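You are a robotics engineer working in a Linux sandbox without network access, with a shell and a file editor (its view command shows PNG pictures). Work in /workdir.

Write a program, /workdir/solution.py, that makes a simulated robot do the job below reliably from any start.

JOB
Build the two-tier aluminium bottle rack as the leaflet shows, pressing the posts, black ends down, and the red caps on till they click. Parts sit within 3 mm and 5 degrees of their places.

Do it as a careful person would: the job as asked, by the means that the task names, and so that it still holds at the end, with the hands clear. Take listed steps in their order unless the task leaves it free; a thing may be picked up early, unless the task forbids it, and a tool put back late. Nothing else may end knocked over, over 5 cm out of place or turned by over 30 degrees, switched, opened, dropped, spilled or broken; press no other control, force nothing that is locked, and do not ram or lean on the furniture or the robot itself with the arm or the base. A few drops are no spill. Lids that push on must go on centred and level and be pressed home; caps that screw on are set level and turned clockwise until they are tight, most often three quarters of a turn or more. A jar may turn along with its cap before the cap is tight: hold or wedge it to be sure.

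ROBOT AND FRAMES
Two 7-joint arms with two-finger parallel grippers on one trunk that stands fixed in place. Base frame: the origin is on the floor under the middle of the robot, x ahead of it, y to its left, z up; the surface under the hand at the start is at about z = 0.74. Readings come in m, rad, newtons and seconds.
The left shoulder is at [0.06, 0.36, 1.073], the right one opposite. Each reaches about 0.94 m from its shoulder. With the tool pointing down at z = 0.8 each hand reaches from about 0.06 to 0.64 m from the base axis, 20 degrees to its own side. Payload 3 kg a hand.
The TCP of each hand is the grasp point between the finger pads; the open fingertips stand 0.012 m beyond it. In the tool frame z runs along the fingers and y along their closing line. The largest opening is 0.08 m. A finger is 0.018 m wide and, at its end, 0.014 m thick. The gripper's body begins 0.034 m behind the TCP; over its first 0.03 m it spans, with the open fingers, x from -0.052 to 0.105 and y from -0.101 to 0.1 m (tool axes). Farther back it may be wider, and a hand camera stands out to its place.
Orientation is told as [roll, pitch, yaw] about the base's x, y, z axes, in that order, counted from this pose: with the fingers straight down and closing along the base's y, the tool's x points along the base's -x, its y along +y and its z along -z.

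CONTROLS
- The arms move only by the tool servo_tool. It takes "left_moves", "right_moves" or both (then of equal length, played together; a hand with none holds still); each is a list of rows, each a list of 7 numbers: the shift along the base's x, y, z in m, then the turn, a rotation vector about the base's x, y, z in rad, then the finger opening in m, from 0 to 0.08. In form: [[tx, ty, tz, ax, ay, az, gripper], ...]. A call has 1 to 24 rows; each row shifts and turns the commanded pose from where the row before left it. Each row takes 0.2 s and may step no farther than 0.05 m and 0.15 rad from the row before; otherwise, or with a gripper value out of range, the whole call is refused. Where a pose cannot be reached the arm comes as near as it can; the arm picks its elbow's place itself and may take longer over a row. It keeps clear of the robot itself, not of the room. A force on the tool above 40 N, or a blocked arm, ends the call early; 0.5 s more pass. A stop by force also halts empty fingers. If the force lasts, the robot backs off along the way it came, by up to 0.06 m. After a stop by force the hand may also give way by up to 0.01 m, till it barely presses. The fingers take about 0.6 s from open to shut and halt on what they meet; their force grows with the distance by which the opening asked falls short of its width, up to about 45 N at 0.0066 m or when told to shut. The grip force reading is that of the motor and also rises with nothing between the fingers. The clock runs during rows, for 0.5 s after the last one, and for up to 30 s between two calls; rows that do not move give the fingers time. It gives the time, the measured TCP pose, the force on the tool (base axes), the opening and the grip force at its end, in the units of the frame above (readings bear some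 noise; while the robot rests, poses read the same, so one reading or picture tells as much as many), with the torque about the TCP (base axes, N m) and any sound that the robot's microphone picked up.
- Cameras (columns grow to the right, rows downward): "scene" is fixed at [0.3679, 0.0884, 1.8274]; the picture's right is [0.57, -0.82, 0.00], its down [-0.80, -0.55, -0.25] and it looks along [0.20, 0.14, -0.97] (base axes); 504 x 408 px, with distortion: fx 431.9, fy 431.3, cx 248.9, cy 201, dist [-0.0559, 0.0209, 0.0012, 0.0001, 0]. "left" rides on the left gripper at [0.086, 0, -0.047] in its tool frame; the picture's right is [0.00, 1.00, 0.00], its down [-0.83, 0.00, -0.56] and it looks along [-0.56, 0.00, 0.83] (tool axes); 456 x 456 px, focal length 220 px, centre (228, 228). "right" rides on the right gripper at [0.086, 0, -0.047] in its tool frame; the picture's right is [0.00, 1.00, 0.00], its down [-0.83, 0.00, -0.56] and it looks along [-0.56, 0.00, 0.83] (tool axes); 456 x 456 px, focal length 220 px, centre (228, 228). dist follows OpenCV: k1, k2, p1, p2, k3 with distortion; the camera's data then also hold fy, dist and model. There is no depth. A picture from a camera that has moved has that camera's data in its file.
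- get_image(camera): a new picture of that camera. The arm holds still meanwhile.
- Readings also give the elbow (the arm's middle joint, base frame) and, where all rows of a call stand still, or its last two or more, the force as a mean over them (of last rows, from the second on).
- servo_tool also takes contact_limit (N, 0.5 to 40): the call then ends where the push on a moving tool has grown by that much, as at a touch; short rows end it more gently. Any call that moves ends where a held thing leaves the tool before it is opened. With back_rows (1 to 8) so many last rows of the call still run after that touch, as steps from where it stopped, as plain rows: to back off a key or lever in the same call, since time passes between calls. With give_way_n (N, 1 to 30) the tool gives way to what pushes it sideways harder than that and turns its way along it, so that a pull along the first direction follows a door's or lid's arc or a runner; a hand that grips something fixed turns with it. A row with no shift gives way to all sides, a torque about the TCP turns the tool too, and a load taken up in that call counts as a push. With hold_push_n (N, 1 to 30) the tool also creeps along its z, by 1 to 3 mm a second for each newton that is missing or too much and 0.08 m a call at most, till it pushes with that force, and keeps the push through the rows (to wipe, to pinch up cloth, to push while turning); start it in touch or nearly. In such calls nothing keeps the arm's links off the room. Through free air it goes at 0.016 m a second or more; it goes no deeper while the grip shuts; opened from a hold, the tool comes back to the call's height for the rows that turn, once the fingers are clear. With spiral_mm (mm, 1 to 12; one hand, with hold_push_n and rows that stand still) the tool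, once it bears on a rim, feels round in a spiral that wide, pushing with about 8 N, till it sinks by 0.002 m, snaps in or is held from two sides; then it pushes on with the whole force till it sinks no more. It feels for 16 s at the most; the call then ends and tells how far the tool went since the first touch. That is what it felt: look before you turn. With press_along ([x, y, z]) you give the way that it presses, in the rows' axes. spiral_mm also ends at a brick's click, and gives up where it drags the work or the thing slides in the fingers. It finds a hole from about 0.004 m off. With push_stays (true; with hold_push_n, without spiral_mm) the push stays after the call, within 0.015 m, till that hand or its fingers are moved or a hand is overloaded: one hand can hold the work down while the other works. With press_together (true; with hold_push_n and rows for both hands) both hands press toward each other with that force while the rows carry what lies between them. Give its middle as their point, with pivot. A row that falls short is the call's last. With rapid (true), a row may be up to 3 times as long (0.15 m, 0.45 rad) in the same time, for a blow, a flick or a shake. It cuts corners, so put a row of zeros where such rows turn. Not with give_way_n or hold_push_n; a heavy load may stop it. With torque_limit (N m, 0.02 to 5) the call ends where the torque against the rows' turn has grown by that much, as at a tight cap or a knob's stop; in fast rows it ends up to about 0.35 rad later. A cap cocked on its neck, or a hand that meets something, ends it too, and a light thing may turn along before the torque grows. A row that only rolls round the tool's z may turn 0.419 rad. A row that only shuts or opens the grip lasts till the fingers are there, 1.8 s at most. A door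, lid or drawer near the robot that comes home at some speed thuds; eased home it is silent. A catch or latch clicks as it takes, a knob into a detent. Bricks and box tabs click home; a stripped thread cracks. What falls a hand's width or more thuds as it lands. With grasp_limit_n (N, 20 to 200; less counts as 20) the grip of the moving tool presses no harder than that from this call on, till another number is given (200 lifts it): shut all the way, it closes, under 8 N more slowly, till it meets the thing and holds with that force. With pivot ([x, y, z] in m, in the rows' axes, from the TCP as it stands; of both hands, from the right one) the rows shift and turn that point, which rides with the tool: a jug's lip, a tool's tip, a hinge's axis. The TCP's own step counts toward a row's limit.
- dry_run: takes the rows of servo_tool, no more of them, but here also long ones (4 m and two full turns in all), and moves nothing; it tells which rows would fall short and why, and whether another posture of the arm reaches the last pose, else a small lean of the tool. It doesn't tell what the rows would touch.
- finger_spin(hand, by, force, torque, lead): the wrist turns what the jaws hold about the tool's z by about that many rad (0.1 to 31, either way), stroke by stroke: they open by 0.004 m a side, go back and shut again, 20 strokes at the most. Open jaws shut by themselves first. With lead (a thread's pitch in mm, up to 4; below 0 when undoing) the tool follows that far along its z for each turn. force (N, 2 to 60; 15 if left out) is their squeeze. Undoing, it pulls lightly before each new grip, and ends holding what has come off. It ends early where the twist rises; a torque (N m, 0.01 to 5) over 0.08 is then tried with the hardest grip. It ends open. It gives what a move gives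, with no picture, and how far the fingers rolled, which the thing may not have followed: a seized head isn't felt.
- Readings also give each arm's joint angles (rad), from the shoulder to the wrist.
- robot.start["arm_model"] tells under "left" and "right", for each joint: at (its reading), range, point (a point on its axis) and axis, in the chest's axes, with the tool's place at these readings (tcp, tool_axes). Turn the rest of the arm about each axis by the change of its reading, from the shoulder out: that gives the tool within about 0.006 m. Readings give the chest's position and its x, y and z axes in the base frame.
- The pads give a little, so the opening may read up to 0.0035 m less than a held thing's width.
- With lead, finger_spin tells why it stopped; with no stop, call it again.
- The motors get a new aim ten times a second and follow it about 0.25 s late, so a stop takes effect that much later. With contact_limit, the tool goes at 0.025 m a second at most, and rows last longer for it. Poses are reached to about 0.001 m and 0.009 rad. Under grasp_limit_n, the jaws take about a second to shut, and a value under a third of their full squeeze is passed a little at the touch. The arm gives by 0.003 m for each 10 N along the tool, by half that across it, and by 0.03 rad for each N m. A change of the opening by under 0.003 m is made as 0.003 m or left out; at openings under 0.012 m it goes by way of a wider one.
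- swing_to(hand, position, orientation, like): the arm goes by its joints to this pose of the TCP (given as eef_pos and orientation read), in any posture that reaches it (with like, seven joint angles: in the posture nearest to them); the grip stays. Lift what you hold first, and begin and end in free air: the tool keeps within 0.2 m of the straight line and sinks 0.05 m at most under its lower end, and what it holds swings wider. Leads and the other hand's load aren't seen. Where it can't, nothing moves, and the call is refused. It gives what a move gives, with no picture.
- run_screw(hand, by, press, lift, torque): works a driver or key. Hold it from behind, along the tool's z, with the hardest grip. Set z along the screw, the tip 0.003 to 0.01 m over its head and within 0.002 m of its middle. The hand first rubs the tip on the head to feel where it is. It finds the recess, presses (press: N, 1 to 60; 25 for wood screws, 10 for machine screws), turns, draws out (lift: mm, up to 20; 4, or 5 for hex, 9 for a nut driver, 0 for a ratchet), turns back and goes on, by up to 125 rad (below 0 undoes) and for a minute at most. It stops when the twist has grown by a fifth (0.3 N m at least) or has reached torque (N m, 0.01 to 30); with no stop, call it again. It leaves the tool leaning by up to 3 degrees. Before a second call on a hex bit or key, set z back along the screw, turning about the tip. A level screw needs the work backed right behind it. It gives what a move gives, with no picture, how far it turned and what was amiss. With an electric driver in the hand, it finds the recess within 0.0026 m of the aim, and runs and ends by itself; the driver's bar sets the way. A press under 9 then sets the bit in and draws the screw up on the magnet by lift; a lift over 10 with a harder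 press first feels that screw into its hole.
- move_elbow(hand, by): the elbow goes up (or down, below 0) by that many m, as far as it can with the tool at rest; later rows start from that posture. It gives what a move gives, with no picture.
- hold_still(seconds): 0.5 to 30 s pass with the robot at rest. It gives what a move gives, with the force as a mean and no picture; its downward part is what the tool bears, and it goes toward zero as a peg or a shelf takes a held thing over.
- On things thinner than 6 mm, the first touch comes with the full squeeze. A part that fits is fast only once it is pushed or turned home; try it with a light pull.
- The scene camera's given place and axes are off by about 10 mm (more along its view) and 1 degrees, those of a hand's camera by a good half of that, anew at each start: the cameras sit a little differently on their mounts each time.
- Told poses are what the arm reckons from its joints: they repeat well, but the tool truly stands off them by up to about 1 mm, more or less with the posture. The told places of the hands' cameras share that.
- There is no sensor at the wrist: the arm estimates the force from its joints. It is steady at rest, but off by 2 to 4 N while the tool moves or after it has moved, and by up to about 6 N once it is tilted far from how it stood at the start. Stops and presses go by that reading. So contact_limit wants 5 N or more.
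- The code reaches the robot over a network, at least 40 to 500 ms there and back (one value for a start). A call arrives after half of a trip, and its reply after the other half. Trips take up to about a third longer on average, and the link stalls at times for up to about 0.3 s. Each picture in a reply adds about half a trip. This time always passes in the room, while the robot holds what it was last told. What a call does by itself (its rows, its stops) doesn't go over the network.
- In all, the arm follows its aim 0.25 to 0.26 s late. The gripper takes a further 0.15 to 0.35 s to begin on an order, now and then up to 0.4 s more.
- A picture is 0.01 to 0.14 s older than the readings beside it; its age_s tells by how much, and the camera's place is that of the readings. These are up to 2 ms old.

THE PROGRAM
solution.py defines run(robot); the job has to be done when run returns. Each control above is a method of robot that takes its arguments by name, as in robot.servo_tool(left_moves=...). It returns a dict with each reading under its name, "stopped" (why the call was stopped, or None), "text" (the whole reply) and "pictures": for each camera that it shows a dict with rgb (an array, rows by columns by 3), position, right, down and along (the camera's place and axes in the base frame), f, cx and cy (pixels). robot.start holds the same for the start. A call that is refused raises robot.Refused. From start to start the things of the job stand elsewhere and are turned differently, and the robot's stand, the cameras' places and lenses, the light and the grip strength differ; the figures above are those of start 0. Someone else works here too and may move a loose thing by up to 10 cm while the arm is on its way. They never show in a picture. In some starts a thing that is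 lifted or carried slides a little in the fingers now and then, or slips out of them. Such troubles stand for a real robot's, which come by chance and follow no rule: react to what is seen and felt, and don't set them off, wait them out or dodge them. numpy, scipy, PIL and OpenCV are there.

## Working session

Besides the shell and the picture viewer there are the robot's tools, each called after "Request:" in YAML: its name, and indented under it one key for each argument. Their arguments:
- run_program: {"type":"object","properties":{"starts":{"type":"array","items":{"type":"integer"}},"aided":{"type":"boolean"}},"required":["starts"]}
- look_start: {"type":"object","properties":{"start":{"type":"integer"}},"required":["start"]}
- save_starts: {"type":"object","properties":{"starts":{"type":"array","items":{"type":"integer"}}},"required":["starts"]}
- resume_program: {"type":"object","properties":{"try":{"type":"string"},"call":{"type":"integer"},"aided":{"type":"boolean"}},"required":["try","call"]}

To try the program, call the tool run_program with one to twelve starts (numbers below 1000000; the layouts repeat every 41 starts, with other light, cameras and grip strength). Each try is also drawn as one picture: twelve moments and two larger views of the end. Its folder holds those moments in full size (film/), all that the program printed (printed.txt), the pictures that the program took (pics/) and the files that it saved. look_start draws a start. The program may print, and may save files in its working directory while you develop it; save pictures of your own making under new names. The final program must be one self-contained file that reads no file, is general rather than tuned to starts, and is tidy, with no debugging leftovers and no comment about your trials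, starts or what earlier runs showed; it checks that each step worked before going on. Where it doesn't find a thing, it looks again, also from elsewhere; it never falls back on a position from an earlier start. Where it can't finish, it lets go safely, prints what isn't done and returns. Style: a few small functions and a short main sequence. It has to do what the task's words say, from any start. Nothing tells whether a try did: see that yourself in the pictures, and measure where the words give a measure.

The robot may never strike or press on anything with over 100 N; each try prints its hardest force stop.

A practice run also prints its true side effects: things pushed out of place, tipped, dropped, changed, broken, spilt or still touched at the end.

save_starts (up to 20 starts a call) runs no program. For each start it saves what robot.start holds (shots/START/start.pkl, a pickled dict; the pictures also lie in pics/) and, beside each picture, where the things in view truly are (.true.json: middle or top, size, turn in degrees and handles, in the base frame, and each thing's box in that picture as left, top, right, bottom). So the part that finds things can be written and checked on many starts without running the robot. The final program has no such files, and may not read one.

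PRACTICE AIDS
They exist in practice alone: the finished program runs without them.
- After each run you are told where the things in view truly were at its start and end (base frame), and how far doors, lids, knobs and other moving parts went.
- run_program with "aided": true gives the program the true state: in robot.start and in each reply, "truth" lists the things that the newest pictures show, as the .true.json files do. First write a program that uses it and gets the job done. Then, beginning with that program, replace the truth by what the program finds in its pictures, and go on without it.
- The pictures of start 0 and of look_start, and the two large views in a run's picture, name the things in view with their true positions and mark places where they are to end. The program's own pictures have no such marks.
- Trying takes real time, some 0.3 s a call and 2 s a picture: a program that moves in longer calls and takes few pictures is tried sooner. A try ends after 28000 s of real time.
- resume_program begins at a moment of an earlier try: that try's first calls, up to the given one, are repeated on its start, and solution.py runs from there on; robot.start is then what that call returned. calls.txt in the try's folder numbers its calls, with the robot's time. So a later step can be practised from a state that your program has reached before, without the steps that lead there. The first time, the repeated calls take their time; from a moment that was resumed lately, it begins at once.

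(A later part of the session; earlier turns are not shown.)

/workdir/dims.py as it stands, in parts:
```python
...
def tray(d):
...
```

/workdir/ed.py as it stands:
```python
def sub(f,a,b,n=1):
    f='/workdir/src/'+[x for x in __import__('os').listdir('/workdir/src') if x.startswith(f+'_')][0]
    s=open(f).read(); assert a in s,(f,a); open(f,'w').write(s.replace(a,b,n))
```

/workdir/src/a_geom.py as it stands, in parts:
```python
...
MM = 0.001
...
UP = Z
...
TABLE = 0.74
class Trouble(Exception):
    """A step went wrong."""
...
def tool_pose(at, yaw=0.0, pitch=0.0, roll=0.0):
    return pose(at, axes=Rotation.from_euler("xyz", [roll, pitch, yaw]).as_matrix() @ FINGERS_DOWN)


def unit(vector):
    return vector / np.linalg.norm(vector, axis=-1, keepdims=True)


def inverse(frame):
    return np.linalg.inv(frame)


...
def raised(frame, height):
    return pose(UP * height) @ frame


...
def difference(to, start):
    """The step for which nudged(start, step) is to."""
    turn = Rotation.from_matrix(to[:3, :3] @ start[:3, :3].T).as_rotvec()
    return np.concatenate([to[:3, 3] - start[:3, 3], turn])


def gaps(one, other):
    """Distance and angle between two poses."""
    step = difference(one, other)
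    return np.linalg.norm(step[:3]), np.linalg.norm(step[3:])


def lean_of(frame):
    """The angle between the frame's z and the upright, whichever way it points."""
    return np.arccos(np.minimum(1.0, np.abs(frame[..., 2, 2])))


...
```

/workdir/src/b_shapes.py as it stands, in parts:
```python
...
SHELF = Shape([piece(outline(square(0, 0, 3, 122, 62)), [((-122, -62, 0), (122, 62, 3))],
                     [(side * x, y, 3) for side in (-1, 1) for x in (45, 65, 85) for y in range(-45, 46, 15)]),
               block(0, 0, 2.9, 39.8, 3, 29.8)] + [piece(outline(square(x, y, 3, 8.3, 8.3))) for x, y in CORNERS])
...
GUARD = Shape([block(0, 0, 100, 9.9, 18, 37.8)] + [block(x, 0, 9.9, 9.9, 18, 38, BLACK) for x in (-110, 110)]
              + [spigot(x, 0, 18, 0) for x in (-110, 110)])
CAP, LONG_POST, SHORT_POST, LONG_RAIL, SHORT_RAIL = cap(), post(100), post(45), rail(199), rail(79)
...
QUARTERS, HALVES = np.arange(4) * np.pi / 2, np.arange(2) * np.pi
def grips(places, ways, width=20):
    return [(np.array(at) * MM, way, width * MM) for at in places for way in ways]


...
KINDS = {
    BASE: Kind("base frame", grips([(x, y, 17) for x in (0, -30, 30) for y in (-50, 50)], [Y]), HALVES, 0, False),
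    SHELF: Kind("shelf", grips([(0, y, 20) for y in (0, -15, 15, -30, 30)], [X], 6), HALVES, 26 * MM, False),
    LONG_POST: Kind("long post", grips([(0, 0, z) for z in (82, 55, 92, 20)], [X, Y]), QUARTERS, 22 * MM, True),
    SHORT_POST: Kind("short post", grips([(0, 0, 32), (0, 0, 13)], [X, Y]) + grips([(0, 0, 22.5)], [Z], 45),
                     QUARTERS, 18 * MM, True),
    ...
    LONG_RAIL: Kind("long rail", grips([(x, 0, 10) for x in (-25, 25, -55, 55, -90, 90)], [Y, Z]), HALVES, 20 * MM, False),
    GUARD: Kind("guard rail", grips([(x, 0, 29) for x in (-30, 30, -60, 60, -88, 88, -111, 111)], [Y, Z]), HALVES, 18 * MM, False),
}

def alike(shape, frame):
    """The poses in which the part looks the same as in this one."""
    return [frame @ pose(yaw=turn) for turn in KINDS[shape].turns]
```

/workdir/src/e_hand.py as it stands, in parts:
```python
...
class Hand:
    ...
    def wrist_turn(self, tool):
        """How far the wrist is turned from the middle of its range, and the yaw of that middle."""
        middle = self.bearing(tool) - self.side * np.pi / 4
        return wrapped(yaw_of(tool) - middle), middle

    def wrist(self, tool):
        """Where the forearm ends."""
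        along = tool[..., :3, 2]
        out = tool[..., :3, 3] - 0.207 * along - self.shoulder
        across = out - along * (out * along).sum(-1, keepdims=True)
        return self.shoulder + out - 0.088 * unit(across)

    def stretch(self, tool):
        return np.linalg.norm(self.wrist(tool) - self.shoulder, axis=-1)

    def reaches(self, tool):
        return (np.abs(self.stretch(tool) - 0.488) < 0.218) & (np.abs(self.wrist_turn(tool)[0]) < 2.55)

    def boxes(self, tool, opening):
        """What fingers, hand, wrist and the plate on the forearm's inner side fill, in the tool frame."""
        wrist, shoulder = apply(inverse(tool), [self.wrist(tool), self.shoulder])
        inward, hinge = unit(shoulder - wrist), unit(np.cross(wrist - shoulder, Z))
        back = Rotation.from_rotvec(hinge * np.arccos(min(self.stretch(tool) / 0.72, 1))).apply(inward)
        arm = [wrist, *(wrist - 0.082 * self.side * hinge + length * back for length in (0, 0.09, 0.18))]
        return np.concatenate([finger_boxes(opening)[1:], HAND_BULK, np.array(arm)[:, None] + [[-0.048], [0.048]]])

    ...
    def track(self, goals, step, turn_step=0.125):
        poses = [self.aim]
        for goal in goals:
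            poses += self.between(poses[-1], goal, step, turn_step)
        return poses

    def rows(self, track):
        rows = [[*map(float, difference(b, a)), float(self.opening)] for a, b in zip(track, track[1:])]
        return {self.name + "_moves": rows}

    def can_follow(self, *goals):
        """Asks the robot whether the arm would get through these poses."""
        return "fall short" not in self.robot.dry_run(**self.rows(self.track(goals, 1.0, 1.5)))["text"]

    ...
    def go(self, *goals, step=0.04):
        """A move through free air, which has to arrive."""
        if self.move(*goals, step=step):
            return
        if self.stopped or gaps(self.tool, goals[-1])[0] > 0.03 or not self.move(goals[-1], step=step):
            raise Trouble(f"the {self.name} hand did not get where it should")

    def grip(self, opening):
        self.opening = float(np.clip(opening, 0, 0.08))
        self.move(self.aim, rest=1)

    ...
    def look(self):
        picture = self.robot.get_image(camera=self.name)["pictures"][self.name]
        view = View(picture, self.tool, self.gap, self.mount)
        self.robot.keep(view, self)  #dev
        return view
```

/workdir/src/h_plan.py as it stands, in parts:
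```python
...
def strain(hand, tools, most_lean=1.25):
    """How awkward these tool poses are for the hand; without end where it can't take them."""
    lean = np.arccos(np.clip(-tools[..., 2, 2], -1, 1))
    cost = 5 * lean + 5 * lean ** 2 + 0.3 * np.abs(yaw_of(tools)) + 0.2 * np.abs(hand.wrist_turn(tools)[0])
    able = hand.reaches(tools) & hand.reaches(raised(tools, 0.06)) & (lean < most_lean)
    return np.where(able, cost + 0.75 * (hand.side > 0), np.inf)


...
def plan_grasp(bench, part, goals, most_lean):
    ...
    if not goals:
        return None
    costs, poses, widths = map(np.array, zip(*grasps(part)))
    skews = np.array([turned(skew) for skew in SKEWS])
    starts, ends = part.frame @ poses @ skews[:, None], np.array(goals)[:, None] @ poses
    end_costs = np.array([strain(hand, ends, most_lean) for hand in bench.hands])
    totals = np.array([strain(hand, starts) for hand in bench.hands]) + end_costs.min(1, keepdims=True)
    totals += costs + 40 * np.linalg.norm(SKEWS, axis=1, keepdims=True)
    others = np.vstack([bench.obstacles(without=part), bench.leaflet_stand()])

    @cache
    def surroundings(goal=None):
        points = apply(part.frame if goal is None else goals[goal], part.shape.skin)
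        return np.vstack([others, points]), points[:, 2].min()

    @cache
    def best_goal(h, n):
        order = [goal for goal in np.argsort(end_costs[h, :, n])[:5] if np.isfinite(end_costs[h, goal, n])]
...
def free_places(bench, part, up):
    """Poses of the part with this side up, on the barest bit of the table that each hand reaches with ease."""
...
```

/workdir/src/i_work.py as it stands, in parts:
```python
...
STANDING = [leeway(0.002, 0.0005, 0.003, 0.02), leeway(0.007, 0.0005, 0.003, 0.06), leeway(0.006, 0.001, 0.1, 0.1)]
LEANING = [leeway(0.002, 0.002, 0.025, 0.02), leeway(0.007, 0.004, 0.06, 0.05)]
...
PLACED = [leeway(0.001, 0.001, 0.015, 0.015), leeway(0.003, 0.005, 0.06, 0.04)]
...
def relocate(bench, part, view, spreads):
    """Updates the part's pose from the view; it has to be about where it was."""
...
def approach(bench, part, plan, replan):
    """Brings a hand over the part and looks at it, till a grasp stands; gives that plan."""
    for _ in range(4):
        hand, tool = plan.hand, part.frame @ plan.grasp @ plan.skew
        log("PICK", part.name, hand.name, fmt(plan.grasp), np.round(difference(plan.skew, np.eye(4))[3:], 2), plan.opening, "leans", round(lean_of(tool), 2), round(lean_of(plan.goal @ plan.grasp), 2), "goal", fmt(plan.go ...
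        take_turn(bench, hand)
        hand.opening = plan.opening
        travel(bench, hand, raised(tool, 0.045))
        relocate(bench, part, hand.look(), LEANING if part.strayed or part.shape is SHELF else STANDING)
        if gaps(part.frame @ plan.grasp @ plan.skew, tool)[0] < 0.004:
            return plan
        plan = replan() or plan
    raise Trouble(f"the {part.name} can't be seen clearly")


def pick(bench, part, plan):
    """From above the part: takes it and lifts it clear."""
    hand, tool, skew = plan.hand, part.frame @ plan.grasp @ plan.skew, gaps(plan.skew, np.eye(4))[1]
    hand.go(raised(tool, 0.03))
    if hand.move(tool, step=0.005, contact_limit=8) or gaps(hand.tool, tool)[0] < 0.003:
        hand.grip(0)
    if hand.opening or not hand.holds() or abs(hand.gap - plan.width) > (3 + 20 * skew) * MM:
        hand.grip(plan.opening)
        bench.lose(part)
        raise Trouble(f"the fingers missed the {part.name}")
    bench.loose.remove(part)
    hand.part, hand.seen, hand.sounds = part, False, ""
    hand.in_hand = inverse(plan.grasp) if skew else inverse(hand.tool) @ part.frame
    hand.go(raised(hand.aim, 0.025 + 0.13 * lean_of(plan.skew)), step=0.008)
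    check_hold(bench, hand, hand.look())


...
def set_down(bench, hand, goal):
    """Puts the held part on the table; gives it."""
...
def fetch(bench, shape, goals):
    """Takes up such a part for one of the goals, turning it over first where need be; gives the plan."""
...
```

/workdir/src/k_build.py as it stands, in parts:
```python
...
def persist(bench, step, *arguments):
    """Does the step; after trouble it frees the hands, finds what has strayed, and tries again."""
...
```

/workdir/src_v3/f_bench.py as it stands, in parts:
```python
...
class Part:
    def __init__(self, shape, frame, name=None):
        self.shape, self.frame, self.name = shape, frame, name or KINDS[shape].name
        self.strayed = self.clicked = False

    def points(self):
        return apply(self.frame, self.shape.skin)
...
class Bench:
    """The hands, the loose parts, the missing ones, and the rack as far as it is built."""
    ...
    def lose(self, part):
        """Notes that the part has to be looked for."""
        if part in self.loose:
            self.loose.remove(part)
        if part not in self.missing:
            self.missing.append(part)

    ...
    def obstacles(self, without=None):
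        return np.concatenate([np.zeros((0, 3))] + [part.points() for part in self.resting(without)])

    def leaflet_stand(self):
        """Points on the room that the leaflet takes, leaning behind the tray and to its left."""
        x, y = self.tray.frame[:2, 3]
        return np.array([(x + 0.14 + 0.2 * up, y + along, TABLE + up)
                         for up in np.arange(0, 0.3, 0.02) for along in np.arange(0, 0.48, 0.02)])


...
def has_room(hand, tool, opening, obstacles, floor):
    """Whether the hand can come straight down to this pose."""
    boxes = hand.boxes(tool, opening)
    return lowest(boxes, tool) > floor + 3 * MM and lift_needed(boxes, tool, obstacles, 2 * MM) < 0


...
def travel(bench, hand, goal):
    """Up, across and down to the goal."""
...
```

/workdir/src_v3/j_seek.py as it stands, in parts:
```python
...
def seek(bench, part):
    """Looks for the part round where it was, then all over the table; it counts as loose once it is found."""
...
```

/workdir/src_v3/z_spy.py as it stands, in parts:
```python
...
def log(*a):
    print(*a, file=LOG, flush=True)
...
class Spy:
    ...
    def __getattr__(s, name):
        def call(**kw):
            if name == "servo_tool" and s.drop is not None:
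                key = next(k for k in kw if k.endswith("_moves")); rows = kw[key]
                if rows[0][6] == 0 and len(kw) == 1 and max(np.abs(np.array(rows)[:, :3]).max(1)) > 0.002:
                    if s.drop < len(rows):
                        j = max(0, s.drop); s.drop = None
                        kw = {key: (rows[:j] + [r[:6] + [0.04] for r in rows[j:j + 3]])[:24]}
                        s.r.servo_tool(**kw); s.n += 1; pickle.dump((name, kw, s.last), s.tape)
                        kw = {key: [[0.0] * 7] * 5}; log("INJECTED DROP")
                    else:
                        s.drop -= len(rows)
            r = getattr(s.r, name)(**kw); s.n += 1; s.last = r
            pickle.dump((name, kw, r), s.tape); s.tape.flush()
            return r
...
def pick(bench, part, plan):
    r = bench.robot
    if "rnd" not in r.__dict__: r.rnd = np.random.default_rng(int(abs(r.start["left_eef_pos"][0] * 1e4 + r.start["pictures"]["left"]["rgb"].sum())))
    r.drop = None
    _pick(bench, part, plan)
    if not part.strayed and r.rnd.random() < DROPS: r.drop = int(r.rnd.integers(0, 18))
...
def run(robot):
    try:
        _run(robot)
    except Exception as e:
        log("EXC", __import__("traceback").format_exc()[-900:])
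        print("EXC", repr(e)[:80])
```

```bash
cd /workdir && python3 - <<'E'
from ed import sub
sub('e','''    def reaches(self, tool):
        return (np.abs(self.stretch(tool) - 0.488) < 0.218) & (np.abs(self.wrist_turn(tool)[0]) < 2.55)
''','''    def bend(self, tool):
        """The angle between the forearm and the line from the wrist to the shoulder."""
        return np.arccos(np.minimum(self.stretch(tool) / 0.78, 1))

    def reaches(self, tool):
        """Whether elbow and wrist stay within their ranges, and the wrist does not fold over."""
        fold = np.arccos((unit(self.wrist(tool) - self.shoulder) * tool[..., :3, 2]).sum(-1)) - self.bend(tool)
        return (np.abs(self.stretch(tool) - 0.488) < 0.218) & (np.abs(self.wrist_turn(tool)[0]) < 2.55) & (fold > -0.05)
''')
sub('e','hinge * np.arccos(min(self.stretch(tool) / 0.72, 1))','hinge * self.bend(tool)')
sub('b','''grips([(x, 0, 29) for x in (-30, 30, -60, 60, -88, 88, -111, 111)], [Y, Z]), HALVES''',
'''grips([(x, 0, 29) for x in (-30, 30, -60, 60, -88, 88, -111, 111)], [Y, Z])
                + grips([(x, 0, 19) for x in (-110, 110)], [Z], 38), HALVES''')
sub('f','''        self.strayed = self.clicked = False
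''','''        self.strayed = self.clicked = False
        self.tried = []
''')
sub('h','''    others = np.vstack([bench.obstacles(without=part), bench.leaflet_stand()])
''','''    for hand, tool in part.tried:
        totals[bench.hands.index(hand)] += 4 * np.exp(-0.5 * ((starts - tool) ** 2).dot([6, 6, 6, 2500]).sum(-1))
    others = np.vstack([bench.obstacles(without=part), bench.leaflet_stand()])
''')
sub('i','''    for _ in range(4):
        hand, tool = plan.hand, part.frame @ plan.grasp @ plan.skew
''','''    for _ in range(8):
        hand, tool, end = plan.hand, part.frame @ plan.grasp @ plan.skew, plan.goal @ plan.grasp
''')
sub('i','''        travel(bench, hand, raised(tool, 0.045))
        relocate(bench, part, hand.look(), LEANING if part.strayed or part.shape is SHELF else STANDING)
        if gaps(part.frame @ plan.grasp @ plan.skew, tool)[0] < 0.004:
            return plan
        plan = replan() or plan
    raise Trouble(f"the {part.name} can't be seen clearly")
''','''        way = [raised(tool, 0.12), tool, raised(tool, 0.12), raised(end, 0.12), end]
        if max(lean_of(tool), lean_of(end)) > 0.55 and not hand.can_follow(*way):
            part.tried.append((hand, tool))
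        else:
            travel(bench, hand, raised(tool, 0.045))
            relocate(bench, part, hand.look(), LEANING if part.strayed or part.shape is SHELF else STANDING)
            if gaps(part.frame @ plan.grasp @ plan.skew, tool)[0] < 0.004:
                return plan
        plan = replan() or plan
    raise Trouble(f"no grasp of the {part.name} will do")
''')
sub('i','''    hand.go(raised(tool, 0.03))
''','''    part.tried.append((hand, tool))
    hand.go(raised(tool, 0.03))
''')
sub('e','''        return "fall short" not in self.robot.dry_run(**self.rows(self.track(goals, 1.0, 1.5)))["text"]''',
'''        text = self.robot.dry_run(**self.rows(self.track(goals, 1.0, 1.0)[:25]))["text"]
        log("DRY", text[:300])  #dev
        return "fall short" not in text''')
E
timeout 500 python3 t17.py | cut -c1-200; cat exp.sh
```

```text
 l g[25 0 -2] s0.0 0.1/0.1 up[ 0 0 -1.] > l g[25 0 -2] s0.0 0.6/1.0 up[1 0 0.] > l g[-22  0 18] s0.0 1.2/0.4 up[0 0 1.] 6s
long rail [0. 1. 0.] r g[-25  8 10] s0.0 0.6/1.0 up[1 0 0.] > l g[-22  0 18] s0.0 1.2/0.4 up[0 0 1.] 1s
short rail [0. 1. 0.] r g[ 0 8 10] s0.0 0.8/0.8 up[1 0 0.] > l g[24 0 21] s0.0 1.2/0.4 up[0 0 1.] 0s
short rail [-0. -0. -1.] l g[0 0 1] s0.0 0.8/0.8 up[1 0 0.] > r g[24 0 21] s0.0 1.2/0.4 up[ 0 0 1.] 1s
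guard rail [0. 1. 0.] r g[110  8 19] s0.0 0.7/0.9 up[1 0 0.] > l g[65 0 36] s0.0 0.9/0.7 up[0 0 1.] > r g[30 0 29] s0.0 0.0/0.0 up[0 0 1.] 2s
guard rail [-0. -0. -1.] l g[88 0 17] s0.0 0.6/1.0 up[1 0 0.] > r g[-27  0 37] s0.3 1.2/0.4 up[0 0 1.] 1s
red cap [1. 0. 0.] l g[12 0 11] s0.0 0.6/0.5 up[0.4 0 0.9] > r g[ 0 0 16] s0.0 0.0/0.0 up[0 0 1.] 0s
red cap [-0. -0. -1.] l g[4 0 4] s0.0 0.5/0.6 up[ 0.9 0 -0.4] > l g[12 0 11] s0.0 0.6/0.5 up[0.4 0 0.9] > r g[ 0 0 16] s0.0 0.0/0.0 up[0 0 1.] 1s
short post [1. 0. 0.] l g[ 8 0 32] s0.0 0.9/0.7 up[0 0 1.] > r g[ 0 0 32] s0.0 0.0/0.0 up[ 0 0 1.] 0s
short post [-0. -0. -1.] l g[10 0 7] s0.0 1.0/0.6 up[1 0 0.] > r g[ 8 0 32] s0.0 0.9/0.7 up[0 0 1.] > r g[ 0 0 32] s0.0 0.0/0.0 up[0 0 1.] 1s
#!/bin/bash
# ./exp.sh file : dev build whose run() is taken from file
cd /workdir; cat src/[a-z]_*.py $1 > solution.py; python3 -m py_compile solution.py
```

```bash
cd /workdir && cat > e4.py <<'E'

def toss(bench, shape, rnd):
    part = next(p for p in bench.loose if p.shape is shape)
    home = part.frame
    plan = fetch(bench, shape, alike(shape, home))
    hand, part = plan.hand, plan.hand.part
    home = plan.goal
    x, y = bench.tray.frame[:2, 3]
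    spot = np.array([0.44 + rnd.uniform(-.02, .03), y + 0.23 + rnd.uniform(-.03, .03), TABLE + 0.12 + rnd.uniform(0, 0.04)])
    long = shape.half[0] > 0.03
    travel(bench, hand, tool_pose(spot + 0.05 * UP, 0))
    hand.go(tool_pose(spot, rnd.uniform(-0.5, 0.5), 0 if long else rnd.uniform(0, 0.5), hand.side * rnd.uniform(0.6, 1.0)))
    log("INJECTED DROP")
    part.frame, hand.part = hand.tool @ hand.in_hand, None
    hand.grip(0.06); hand.go(tool_pose(spot + 0.05 * UP, 0))
    seek(bench, part)
    return part, home

def restore(bench, part, home):
    shape = part.shape
    rest = [p for p in bench.loose if p.shape is shape and p is not part]
    for p in rest: p.shape = copy.copy(shape); KINDS[p.shape] = KINDS[shape]
    try:
        plan = fetch(bench, shape, alike(shape, home))
    finally:
        for p in rest: p.shape = shape
    part = set_down(bench, plan.hand, plan.goal); part.strayed = False; part.tried = []
    relocate(bench, part, plan.hand.look(), STANDING)
    log("PLACED", part.name, np.round(difference(part.frame, plan.goal) * 1000, 1))

def run(robot):
    robot = Spy(robot)
    bench = Bench(robot)
    rnd = np.random.default_rng(int(abs(robot.start["left_eef_pos"][0] * 1e4 + robot.start["pictures"]["left"]["rgb"].sum())))
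    persist(bench, survey)
    for shape in [SHORT_RAIL, LONG_RAIL, CAP, GUARD, SHORT_POST, SHORT_RAIL, LONG_RAIL, CAP]:
        try:
            part, home = toss(bench, shape, rnd)
            persist(bench, restore, part, home)
        except Exception as e:
            log("EXC", __import__("traceback").format_exc()[-500:]); print("EXC", repr(e)[:80])
            try: let_go(bench)
            except Exception: break
E
python3 - <<'E'
from ed import sub
sub('k','''            places = free_places(bench, part, (hand.tool @ hand.in_hand)[2, :3])
            bench.lose(set_down(bench, hand, min(places, key=lambda place: strain(hand, place @ inverse(hand.in_hand)))))
''','''            bench.lose(set_down(bench, hand, place_aside(bench, hand)))
''')
sub('k','''def let_go(bench):''','''def place_aside(bench, hand):
    """A free place for the held part, with the side up that is uppermost now."""
    def cost(place):
        tool = place @ inverse(hand.in_hand)
        return strain(hand, tool) + 20 * (not has_room(hand, tool, hand.gap + 9 * MM, bench.obstacles(), TABLE))

    up = max((X, Y, Z, -X, -Y, -Z), key=(hand.tool @ hand.in_hand)[2, :3].dot)
    places = free_places(bench, hand.part, up)
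    if not places:
        raise Trouble(f"there is no room for the {hand.part.name}")
    return min(places, key=cost)


def let_go(bench):''')
E
./exp.sh e4.py
```

```text
(no output)
```

Request:
run_program:
  starts: [19,21]
  aided: true

```text
start 19: the program ran to its end; ended at 248 s after 149 calls; force stops 0; side effects: rack rail is still touched; picture: runs/019_start19/film.png
truly, at the start (base frame, m): rack base frame middle [0.615, 0.243, 0.765], turned -105.0 degrees; rack shelf middle [0.565, 0.594, 0.773], turned -76.0 degrees; rack shelf middle [0.736, 0.539, 0.773], turned -91.0 degrees; corner joint middle [0.656, 0.028, 0.775], turned -81.0 degrees; corner joint middle [0.666, -0.033, 0.775], turned -81.0 degrees; corner joint middle [0.675, -0.094, 0.775], turned -81.0 degrees; corner joint middle [0.685, -0.155, 0.775], turned -81.0 degrees; long rail middle [0.568, -0.056, 0.754], turned -81.0 degrees; short rail middle [0.605, 0.01, 0.754], turned -81.0 degrees; long rail middle [0.522, -0.064, 0.754], turned -81.0 degrees; short rail middle [0.624, -0.108, 0.754], turned -81.0 degrees; back guard rail middle [0.717, -0.055, 0.763], turned -81.0 degrees; long post middle [0.751, 0.064, 0.794], turned -81.0 degrees; long post middle [0.758, 0.02, 0.794], turned -81.0 degrees; long post middle [0.765, -0.025, 0.794], turned -81.0 degrees; long post middle [0.772, -0.069, 0.794], turned -81.0 degrees
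truly, at the end (base frame, m): rack base frame middle [0.615, 0.243, 0.765], turned -105.0 degrees; rack shelf middle [0.565, 0.594, 0.773], turned -76.0 degrees; rack shelf middle [0.736, 0.539, 0.773], turned -91.0 degrees; corner joint middle [0.656, 0.028, 0.775], turned -81.0 degrees; corner joint middle [0.666, -0.033, 0.775], turned -81.0 degrees; corner joint middle [0.675, -0.094, 0.775], turned -81.0 degrees; corner joint middle [0.685, -0.155, 0.775], turned -81.0 degrees; long rail middle [0.568, -0.056, 0.754], turned -81.0 degrees; short rail middle [0.371, 0.206, 0.75], turned -180.0 degrees; long rail middle [0.371, 0.207, 0.77], turned -179.0 degrees; short rail middle [0.624, -0.108, 0.754], turned -81.0 degrees; back guard rail middle [0.717, -0.055, 0.763], turned -81.0 degrees; long post middle [0.751, 0.064, 0.794], turned -81.0 degrees; long post middle [0.758, 0.02, 0.794], turned -81.0 degrees; long post middle [0.765, -0.025, 0.794], turned -81.0 degrees; long post middle [0.772, -0.069, 0.794], turned -81.0 degrees
EXC Trouble('no short rail can be taken')
EXC Trouble('the right hand did not get where it should')

start 21: the program ran to its end; ended at 2249 s after 1238 calls; force stops 7, the hardest at 47 N; side effects: rack guard is still touched; picture: runs/019_start21/film.png
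truly, at the start (base frame, m): rack base frame middle [0.632, 0.194, 0.765], turned 15.0 degrees; rack shelf middle [0.519, 0.461, 0.771], turned -50.0 degrees; rack shelf middle [0.729, 0.445, 0.773], turned -90.0 degrees; corner joint middle [0.662, -0.08, 0.775], turned -92.0 degrees; corner joint middle [0.66, -0.142, 0.775], turned -92.0 degrees; corner joint middle [0.658, -0.204, 0.775], turned -92.0 degrees; corner joint middle [0.656, -0.265, 0.775], turned -92.0 degrees; long rail middle [0.56, -0.146, 0.754], turned -92.0 degrees; short rail middle [0.609, -0.088, 0.754], turned -92.0 degrees; long rail middle [0.513, -0.144, 0.754], turned -92.0 degrees; short rail middle [0.605, -0.208, 0.754], turned -92.0 degrees; back guard rail middle [0.706, -0.173, 0.763], turned -92.0 degrees; long post middle [0.762, -0.063, 0.794], turned -92.0 degrees; long post middle [0.761, -0.108, 0.794], turned -92.0 degrees; long post middle [0.759, -0.153, 0.794], turned -92.0 degrees; long post middle [0.757, -0.198, 0.794], turned -92.0 degrees
truly, at the end (base frame, m): rack base frame middle [0.632, 0.194, 0.765], turned 15.0 degrees; rack shelf middle [0.519, 0.461, 0.771], turned -50.0 degrees; rack shelf middle [0.729, 0.445, 0.773], turned -90.0 degrees; corner joint middle [0.663, -0.08, 0.775], turned -92.0 degrees; corner joint middle [0.661, -0.142, 0.775], turned -92.0 degrees; corner joint middle [0.658, -0.204, 0.775], turned -92.0 degrees; corner joint middle [0.656, -0.266, 0.775], turned -92.0 degrees; long rail middle [0.56, -0.146, 0.754], turned 88.0 degrees; short rail middle [0.611, -0.085, 0.754], turned 91.0 degrees; long rail middle [0.513, -0.144, 0.754], turned -92.0 degrees; short rail middle [0.605, -0.208, 0.754], turned -92.0 degrees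; back guard rail middle [0.256, 0.085, 0.75], turned 0.0 degrees; long post middle [0.762, -0.063, 0.794], turned -92.0 degrees; long post middle [0.761, -0.108, 0.794], turned -92.0 degrees; long post middle [0.759, -0.153, 0.794], turned -92.0 degrees; long post middle [0.758, -0.198, 0.794], turned -92.0 degrees
solution.py:585: RuntimeWarning: invalid value encountered in arccos
  fold = np.arccos((unit(self.wrist(tool) - self.shoulder) * tool[..., :3, 2]).sum(-1)) - self.bend(tool)
Trouble: no long rail can be taken
Trouble: the right hand did not get where it should
Trouble: the right hand did not get where it should
Trouble: the right hand did not get where it should
Trouble: the right hand did not get where it should
Trouble: the right hand did not get where it should
Trouble: the right hand did not get where it should
Trouble: the right hand did not get where it should
EXC Trouble('gave up after several tries')
Trouble: the left hand did not get where it should
Trouble: the guard rail is not where it was
Trouble: the right hand did not get where it should
Trouble: the right hand did not get where it should
Trouble: the right hand did not get where it should
Trouble: the right hand did not get where it should
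Trouble: the right hand did not get where it should
EXC Trouble('gave up after several tries')
EXC Trouble('the right hand did not get where it should')
EXC Trouble('the right hand did not get where it should')
EXC Trouble('the right hand did not get where it should')
EXC Trouble('the right hand did not get where it should')
```

```bash
cd /workdir && cat > ev2.sh <<'E'
#!/bin/bash
grep '^PICK\|^INJ\|^SEEK near\|^   truth\|^TROUBLE\|^PLACED\|^DRY\|^EXC\|leant\|short' runs/$1/log.txt | grep -v '^relocate\|^SEEK far' | sed 's/  */ /g; s/\[ /[/g; s/ yaw [-0-9.]* tilt [0-9.]* \[0. 0. 0.\]//; s/corner //; s/TROUBLE the/T:/; s/0\.0[23][0-9]* leans//' | cut -c1-${2:-170}
E
chmod +x ev2.sh; ./ev2.sh 019_start19 260 | head -20; echo; ./ev2.sh 019_start21 | head -75
```

```text
PICK short rail right [-32. 0. 22.] yaw -180.0 tilt 17.2 [0.1 0. 0. ]  0.32 0.3 goal [370. -195.9 740. ] yaw 180.0 tilt 0.0
PICK short rail right [-20. 0. 15.5]  0.0 0.0 goal [370. -195.9 740. ] yaw 180.0 tilt 0.0
PICK short rail right [-20. 0. 15.5]  0.0 0.0 goal [370. 204.1 740. ] yaw -0.0 tilt 0.0
PICK short rail right [0. 0. 15.5]  0.0 0.0 goal [370. 204.1 740. ] yaw -0.0 tilt 0.0
PICK short rail right [0. 0. 15.5]  0.0 0.0 goal [370. 204.1 740. ] yaw 180.0 tilt 0.0
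PICK short rail right [0. 0. 15.5]  0.01 0.0 goal [370. 204.1 740. ] yaw 180.0 tilt 0.0
EXC Traceback (most recent call last):
<run_path>.Trouble: no short rail can be taken
PICK long rail right [25. 0. 22.]  0.0 0.0 goal [370. 204.1 740. ] yaw 180.0 tilt 0.0
EXC y", line 1092, in fetch

PICK short rail right [-37.8 0. 20.5]  0.5 0.5 goal [609.2 -87.1 744.8] yaw -92.1 tilt 0.1
INJECTED DROP
SEEK near 6 0.83 0.74 [483.2 18.6 751. ] yaw 39.7 tilt 1.0 [0. 0.02 -1. ]
 truth [0.483, 0.018, 0.75] -140.0 180
PICK short rail left [0. 0. -2.]  0.6 0.97 goal [379.8 87.4 779.5] yaw -0.0 tilt 90.0
DRY every row is in reach
PICK short rail left [37.4 0. 20.7] yaw -180.0 tilt 27.0 [0.35 0. 0. ] 0.044 leans 1.13 0.47 goal [609.2 -87.1 744.8] yaw 87.9 tilt 0.1
DRY every row is in reach
PICK short rail left [37.4 0. 20.7] yaw -180.0 tilt 27.0 [0.2 0. 0. ]  1.16 0.47 goal [609.2 -87.1 744.8] yaw 87.9 tilt 0.1
DRY every row is in reach
PLACED short rail [1.7 2.5 -0.4 -1. -1.6 46.8]
PICK long rail right [-95.8 0. 20.5]  0.5 0.5 goal [560.1 -145.3 744.7] yaw -92.1 tilt 0.1
INJECTED DROP
SEEK near 6 0.89 0.74 [373.7 22.3 750.2] yaw 2.0 tilt 86.9 [0. -1. 0.05]
 truth [0.373, 0.021, 0.75] -177.0 90
PICK long rail right [-18.2 -9.9 10. ]  0.6 0.97 goal [370. 77.6 839.5] yaw -90.0 tilt 90.0
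DRY every row is in reach
PICK long rail right [31.5 0. 20.1]  1.0 0.57 goal [370. 87.4 740. ] yaw 180.0 tilt 0.0
DRY every row is in reach
SEEK near 6 0.89 0.75 [369.3 88.3 750.5] yaw -0.5 tilt 1.7 [-0. 0.03 -1. ]
 truth [0.37, 0.087, 0.75] -1.0 180
PICK long rail right [25. 0. -2.]  0.6 0.97 goal [379.8 87.4 839.5] yaw -0.0 tilt 90.0
DRY every row is in reach
SEEK near 6 0.8 0.65 [370.9 -27. 748.8] yaw 92.4 tilt 78.5 [-0.01 -0.98 0.2 ]
 truth [0.373, -0.028, 0.75] 91.0 90
PICK long rail right [-25. -12. 10.]  0.63 0.97 goal [370. 77.6 839.5] yaw -90.0 tilt 90.0
DRY every row is in reach
PICK long rail right [96.5 0. 20.1]  1.0 0.57 goal [370. 87.4 740. ] yaw 180.0 tilt 0.0
DRY every row is in reach
TROUBLE no long rail can be taken
SEEK near 6 0.87 0.74 [369.8 87.7 750.2] yaw 175.0 tilt 88.7 [-0. 1. 0.02]
 truth [0.369, 0.087, 0.75] -180.0 0
PICK long rail right [-25. 8.5 10. ]  0.6 0.97 goal [370. 97.3 839.5] yaw 90.0 tilt 90.0
DRY every row is in reach
PICK long rail left [95.4 0. 20.7]  1.1 0.47 goal [560.1 -145.3 744.7] yaw 87.9 tilt 0.1
DRY every row is in reach
PLACED long rail [0.1 0.9 0.2 -1.8 0.4 -1.9]
PICK red cap right [0. 0. 23.]  0.0 0.0 goal [585.4 -277.3 744.8] yaw 177.9 tilt 0.1
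INJECTED DROP
SEEK near 4 0.88 0.72 [266.1 147.5 750.1] yaw 8.7 tilt 85.8 [-0.01 1. 0.07]
PICK red cap right [0. 12. 11.]  0.33 0.76 goal [374.5 87.4 743.5] yaw -90.0 tilt 23.5
DRY every row is in reach
SEEK near 6 0.82 0.66 [370.2 88.5 751.3] yaw 2.1 tilt 0.6 [-0.01 -0.01 -1. ]
PICK red cap right [4.1 0. 3.5]  0.51 0.65 goal [380.2 87.4 757.5] yaw -0.3 tilt 65.7
DRY every row is in reach
SEEK near 6 0.86 0.7 [382.6 87.6 750.7] yaw -132.6 tilt 88.7 [-0.02 1. 0.02]
PICK red cap right [0. 9.9 17.8]  0.58 0.55 goal [365.4 87.3 743.6] yaw 89.9 tilt 24.0
DRY every row is in reach
SEEK near 6 0.77 0.62 [366.4 87.5 752.1] yaw 90.4 tilt 2.0 [0.03 0.02 1. ]
PICK red cap right [0. 0. 23.]  0.03 0.0 goal [585.4 -277.3 744.8] yaw 177.9 tilt 0.1
T: right hand did not get where it should
SEEK near 6 0.87 0.67 [369.5 89.5 752.1] yaw -1.2 tilt 1.5 [0.03 0.01 1. ]
PICK red cap right [0. 0. 23.]  0.03 0.0 goal [585.4 -277.3 744.8] yaw 177.9 tilt 0.1
T: right hand did not get where it should
SEEK near 6 0.75 0.63 [368.8 90.1 752.3] yaw -178.2 tilt 2.9 [0.04 -0.03 1. ]
PICK red cap right [0. 0. 23.]  0.05 0.0 goal [585.4 -277.3 744.8] yaw 177.9 tilt 0.1
T: right hand did not get where it should
SEEK near 6 0.76 0.66 [368.5 88.9 752.4] yaw 0.4 tilt 0.7 [-0. 0.01 1. ]
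PICK red cap right [0. 0. 23.]  0.01 0.0 goal [585.4 -277.3 744.8] yaw 177.9 tilt 0.1
T: right hand did not get where it should
SEEK near 6 0.85 0.64 [369.1 85.5 751.7] yaw -90.4 tilt 1.2 [-0.01 0.02 1. ]
PICK red cap right [0. 0. 23.]  0.02 0.0 goal [585.4 -277.3 744.8] yaw 177.9 tilt 0.1
T: right hand did not get where it should
SEEK near 6 0.86 0.64 [370. 84.9 752. ] yaw 90.0 tilt 1.4 [0.02 -0.01 1. ]
PICK red cap right [0. 0. 23.]  0.03 0.0 goal [585.4 -277.3 744.8] yaw 177.9 tilt 0.1
T: right hand did not get where it should
SEEK near 6 0.73 0.63 [368.7 88. 751.8] yaw 90.1 tilt 1.5 [0.02 -0.01 1. ]
PICK red cap right [0. 0. 23.]  0.39 0.4 goal [585.4 -277.3 744.8] yaw -2.1 tilt 0.1
T: right hand did not get where it should
EXC Traceback (most recent call last):
PICK guard rail right [111. 0. 34.5]  0.0 0.0 goal [706.2 -172.6 744.9] yaw -92.1 tilt 0.1
INJECTED DROP
SEEK near 6 0.79 0.74 [562.9 74.4 750.6] yaw 176.8 tilt 89.6 [-0. 1. 0.01]
 truth [0.563, 0.074, 0.75] -164.0 90
PICK guard rail left [110. 12. 19.] 0.052 leans 0.6 0.97 goal [370. 68.4 859.9] yaw -90.0 tilt 90.0
```

```bash
cd /workdir && grep -B3 -m2 'did not get' runs/019_start21/log.txt | sed 's/  */ /g; s/\[ /[/g' | cut -c1-420; echo; tail -22 runs/019_start19/log.txt | grep -v '^  File\|^    ' | sed 's/  */ /g; s/\[ /[/g' | cut -c1-300; echo;  ./ev2.sh 019_start21 | sed -n '75,100p'
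```

```text
 tier 0.68 [2.8 -1.7 -0.6 1.9 -17.8 -1.4]
hold 0.61 [2.6 -1.7 -0.4 1.9 -17.8 -1.5]
 move right [585.2 -277.6 788.6] yaw 177.7 tilt 1.9 err [1.7 0.5 9.3 -2.2 11.1 -0.4] gap 0.019 #642 t=1178.0 F=[0.4, -1.2, 3.7] stopped in row 1 (right hand): the force on the tool passed its limit at 40 N (the readings are from after the stop); the commanded pose is now the measured one
TROUBLE the right hand did not get where it should
--
 tier 0.72 [-2.2 -1.3 1.1 -0.2 -46.3 -0. ]
hold 0.65 [-2. -1.3 1. -0.2 -45.4 -0. ]
 move right [589.7 -276.5 788.8] yaw 177.8 tilt 1.6 err [1.4 1.3 8.2 -1.5 17.1 -2.7] gap 0.019 #704 t=1282.8 F=[-1.0, -0.8, 1.5] stopped in row 1 (right hand): the force on the tool passed its limit at 40 N (the readings are from after the stop); the commanded pose is now the measured one
TROUBLE the right hand did not get where it should

 move right [343.8 207.3 782.5] yaw 0.0 tilt 3.8 err [0.5 2.1 6.3 0.2 4.8 -4.8] gap 0.0195 #142 t=241.3 F=[-1.9, 0.1, 11.7] 
 move right [343.8 207.2 782.2] yaw 0.2 tilt 4.9 err [0.5 2. 6. 9.2 -13.2 -1.1] gap 0.0195 #143 t=242.1 F=[-2.7, -0.9, 22.5] 
EXC y", line 1092, in fetch
<run_path>.Trouble: the right hand did not get where it should

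 move right [343. 203.4 810.2] yaw 0.5 tilt 4.5 err [-0.8 -3.8 -12. -10. 5.9 5.2] gap 0.0195 #144 t=243.7 F=[-1.0, -0.7, -1.3] 
 move right [343. 204.8 804.3] yaw 0.5 tilt 3.8 err [-0.3 -0.4 -0.3 -0.9 4.7 4.1] gap 0.0195 #145 t=244.7 F=[-4.0, 0.6, -0.5] 
 move right [343.3 205.4 798.9] yaw -0.1 tilt 4.1 err [0. 0.2 -0.3 4.2 -1.2 -6.5] gap 0.0195 #146 t=245.6 F=[-4.0, 0.2, -1.4] 
 look #147 right
 tier 0.65 [-0.9 -0.1 -0.2 -0.7 12.6 2.3]
 tier 0.79 [-0.1 -0.3 -2.1 2.2 17.3 1.1]
 tier 0.79 [-0.1 -0.4 -2.2 2.4 17.1 1.2]
hold 0.72 [-0.1 -0.3 -2.1 2.2 17.3 1.1]
 move right [344.5 207. 781.2] yaw 0.4 tilt 4.7 err [1.2 1.4 7.1 -0. 6.1 1.2] gap 0.0195 #148 t=246.9 F=[-0.4, -0.8, 10.8] 
 move right [344.6 207.1 780.1] yaw 0.5 tilt 5.7 err [1.3 1.5 6. 9.1 -10.9 2. ] gap 0.0197 #149 t=247.7 F=[-0.1, 1.5, 21.8] 

PICK guard rail left [110. 12. 19.] 0.052 leans 0.6 0.97 goal [370. 68.4 859.9] yaw -90.0 tilt 90.0
DRY every row is in reach
T: left hand did not get where it should
SEEK near 6 0.77 0.73 [413.5 67.9 750.3] yaw 126.9 tilt 89.6 [-0. 1. 0.01]
 truth [0.413, 0.067, 0.75] -21.0 90
SEEK near 6 0.7 0.66 [491.9 4.4 752. ] yaw -117.6 tilt 1.5 [-0.02 0.01 1. ]
PICK guard rail right [110. 12. 19.] 0.052 leans 0.6 0.97 goal [370. 68.4 859.9] yaw -90.0 tilt 90.0
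DRY every row is in reach
PICK guard rail right [116.5 0. 29. ]  1.1 0.47 goal [706.2 -172.6 744.9] yaw -92.1 tilt 0.1
DRY every row is in reach
T: guard rail is not where it was
SEEK near 6 0.69 0.7 [254.6 87.3 750.3] yaw 167.4 tilt 89.5 [-0. 1. 0.01]
 truth [0.255, 0.086, 0.75] -1.0 90
PICK guard rail right [110. 12. 19.] 0.052 leans 0.6 0.97 goal [370. 68.4 859.9] yaw -90.0 tilt 90.0
DRY every row is in reach
PICK guard rail right [110. 12. 19.] 0.052 leans 0.6 0.97 goal [370. 68.4 859.9] yaw -90.0 tilt 90.0
T: right hand did not get where it should
PICK guard rail right [110. 12. 19.] 0.052 leans 0.6 0.97 goal [370. 68.4 859.9] yaw -90.0 tilt 90.0
T: right hand did not get where it should
PICK guard rail right [110. 12. 19.] 0.052 leans 0.6 0.97 goal [370. 68.4 859.9] yaw -90.0 tilt 90.0
T: right hand did not get where it should
PICK guard rail right [110. 12. 19.] 0.052 leans 0.6 0.97 goal [370. 68.4 859.9] yaw -90.0 tilt 90.0
T: right hand did not get where it should
PICK guard rail right [110. 12. 19.] 0.052 leans 0.6 0.97 goal [370. 68.4 859.9] yaw -90.0 tilt 90.0
T: right hand did not get where it should
EXC Traceback (most recent call last):
```

```bash
cd /workdir && awk '/^PICK guard rail left/{c++} c>=1' runs/019_start21/log.txt | grep -v '^   tier\|^    way\|^  look' | awk '/^SEEK far/{next} !/^  move/ || /\{|stopped|heard|short|err \[ *-?[0-9][0-9]|gap 0.03[0-9]* /' | sed 's/contact_limit/cl/; s/ gap / g/; s/  */ /g; s/\[ /[/g; s/^ move //' | cut -c1-300 | head -48
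```

```text
PICK guard rail left [110. 12. 19.] yaw -0.0 tilt 90.0 [0. 0. 0.] 0.052 leans 0.6 0.97 goal [370. 68.4 859.9] yaw -90.0 tilt 90.0
 unwind right [-0.321, -0.195, 0.026, 2.32, 0.007, 1.012, -0.295]
DRY every row is in reach
relocate guard rail 0.72 [568.7 55.6 749.9] yaw -179.6 tilt 89.2 [0.5 -0.5 -0.6 6.6 0.5 -2.7]
left [457.5 43.4 761.9] yaw 16.0 tilt 34.8 err [-0.2 0. 0.2 2.7 -2.6 -0.6] g0.052 {'cl': 8} #1071 t=1918.3 F=[-0.5, -0.9, 1.8] 
left [457.7 43.7 761.7] yaw 16.1 tilt 34.9 err [0.1 0.3 -0.1 2.6 -3.9 2.6] g0.0376 #1072 t=1919.9 F=[-1.1, -1.5, 1.3] 
left [457.7 43.7 786.2] yaw 16.0 tilt 34.6 err [0. 0.2 -0.5 -1. 1.5 -0.2] g0.0376 #1073 t=1921.3 F=[-0.3, -1.0, -2.0] 
hold 0.6 [-0.1 0.6 -0.9 1. -45.8 -0.1]
left [457.5 44.2 800.7] yaw 16.1 tilt 34.6 err [-0.2 0.7 -0.7 0.8 1.5 1. ] g0.0376 #1075 t=1922.8 F=[-0.8, -0.4, -0.5] 
left [381.4 87.8 1011. ] yaw -0.0 tilt 57.6 err [0.2 0.7 0.8 -0.8 -6.4 2.4] g0.0376 #1076 t=1926.8 F=[0.0, -1.2, -3.2] 
left [380.6 87.2 1004.1] yaw -0.1 tilt 58.0 err [-0.6 0.1 -0.3 -6.7 0.6 1.7] g0.0376 #1077 t=1927.6 F=[0.2, -2.1, -2.7] 
hold 0.69 [-0.3 -0. 0.1 0.2 -1.4 0.5]
left [383.2 86.8 989.2] yaw -0.4 tilt 58.7 err [2.1 -0.3 7.6 -1.1 11.7 -4.7] g0.0374 #1079 t=1929.0 F=[-0.6, -1.9, 23.2] 
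left [379.8 88. 976.3] yaw 0.1 tilt 57.9 err [-1.3 0.9 -5.3 4.2 -1.2 4.9] g0.0376 #1080 t=1929.8 F=[2.1, -2.2, 6.4] 
TROUBLE the left hand did not get where it should
left [379. 87.8 1014. ] yaw 0.2 tilt 57.3 err [-0.8 -0.2 -2.3 -3.6 -11. 0.9] g0.0374 #1081 t=1931.4 F=[-0.1, -3.0, -2.7] 
left [380.1 86.3 1007.7] yaw -0.4 tilt 57.7 err [-1. -0.8 -1.9 -6. -5.2 -5. ] g0.0374 #1082 t=1932.5 F=[-0.8, -2.4, -3.2] 
left [381. 87. 1003.3] yaw -0.4 tilt 57.7 err [-0.1 -0.1 -1.3 -6. -5.2 -5. ] g0.0374 #1083 t=1933.2 F=[-0.1, -2.4, -1.7] 
hold 0.52 [0.4 0.1 -4.6 5.4 -32.3 26.3]
left [377.1 86.9 978.2] yaw 0.4 tilt 59.7 err [-0.3 -0.1 -0.8 -5.4 -2. 1. ] g0.0374 #1085 t=1934.7 F=[0.2, -1.8, -3.7] 
left [376.6 86.8 959.1] yaw 0.3 tilt 59.6 err [-0.8 -0.2 -0.9 -4.8 -4. -1.9] g0.0374 {'cl': 6} #1086 t=1937.3 F=[-0.7, -2.4, -3.1] 
LEFT TO GO [-0.8 -0.2 -7.9 -4.8 -4. -1.9]
 unwind left [-0.311, -0.183, 0.012, 2.307, 0.003, 1.021, -0.297]
 unwind right [-0.314, -0.183, 0.016, 2.311, 0.003, 1.014, -0.297]
SEEK near 6 0.77 0.73 [413.5 67.9 750.3] yaw 126.9 tilt 89.6 [-0. 1. 0.01]
 truth [0.413, 0.067, 0.75] -21.0 90
 unwind right [-0.342, -0.182, 0.042, 2.304, 0.012, 1.019, -0.302]
 unwind right [-0.326, -0.192, 0.031, 2.316, 0.002, 1.016, -0.29]
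SEEK near 6 0.7 0.66 [491.9 4.4 752. ] yaw -117.6 tilt 1.5 [-0.02 0.01 1. ]
PICK guard rail right [110. 12. 19.] yaw -0.0 tilt 90.0 [0. 0. 0.] 0.052 leans 0.6 0.97 goal [370. 68.4 859.9] yaw -90.0 tilt 90.0
 unwind right [-0.323, -0.185, 0.028, 2.314, 0.007, 1.011, -0.298]
DRY every row is in reach
relocate guard rail 0.72 [407.9 49.1 749.5] yaw 148.1 tilt 89.5 [1.1 -1.1 -0.7 2.8 1.6 2.1]
right [311.9 105.5 761.5] yaw -20.7 tilt 34.3 err [0.1 -0.3 0.1 1.4 2.3 2.4] g0.0516 {'cl': 8} #1171 t=2119.6 F=[1.7, -0.2, 0.9] 
right [311.8 105.5 761.6] yaw -20.7 tilt 34.3 err [-0. -0.2 0.1 1. 1.7 1.8] g0.0376 #1172 t=2120.9 F=[1.4, -0.4, 0.7] 
right [311. 105.9 786.5] yaw -20.6 tilt 34.5 err [-0.8 0.2 0. 3.5 -3. 3.2] g0.0376 #1173 t=2122.3 F=[2.5, 0.3, -3.4] 
hold 0.71 [-0.6 0. 0.3 9.3 101.4 -9.6]
right [311.2 105.4 824. ] yaw -20.6 tilt 34.5 err [-0.4 -0.3 -0.2 2.7 -2.2 2.4] g0.0376 #1175 t=2124.0 F=[2.5, -0.7, -1.8] 
right [381.9 87.5 1012. ] yaw -0.7 tilt 49.8 err [-0.1 0.4 0.8 -1.7 -3.1 1.2] g0.0376 #1176 t=2127.5 F=[-1.0, -0.5, 0.7] 
right [381.7 87.5 1005.9] yaw -1.0 tilt 49.8 err [-0.3 0.4 0.5 -1.7 -3.1 -3.8] g0.0376 #1177 t=2128.3 F=[-0.3, -1.9, 1.5] 
hold 0.73 [0.4 0.3 0.3 2. -0.1 -8.8]
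right [382.2 87. 982.9] yaw -1.0 tilt 50.0 err [-0.1 0.1 0.6 -1.6 0.9 1.4] g0.0376 #1179 t=2129.7 F=[-1.6, -0.7, 1.1] 
right [381.9 87.2 969.9] yaw -1.0 tilt 50.1 err [-0.4 0.3 6.6 -4.1 1.9 0.5] g0.0376 {'cl': 6} #1180 t=2132.0 F=[-0.3, -0.3, 3.0] TOUCH
LEFT TO GO [-0.4 0.3 -0.4 -4.1 1.9 0.5]
PICK guard rail right [116.5 0. 29. ] yaw -180.0 tilt 27.0 [0. 0. 0.] 0.034 leans 1.1 0.47 goal [706.2 -172.6 744.9] yaw -92.1 tilt 0.1
 unwind right [-0.321, -0.182, 0.026, 2.304, 0.007, 1.021, -0.305]
DRY every row is in reach
right [370.5 97.1 1030.7] yaw 89.9 tilt 62.9 err [0.9 -0.6 -0.6 6.1 -7.4 -1.6] g0.0336 #1187 t=2148.5 F=[2.5, -2.0, -0.3] 
```

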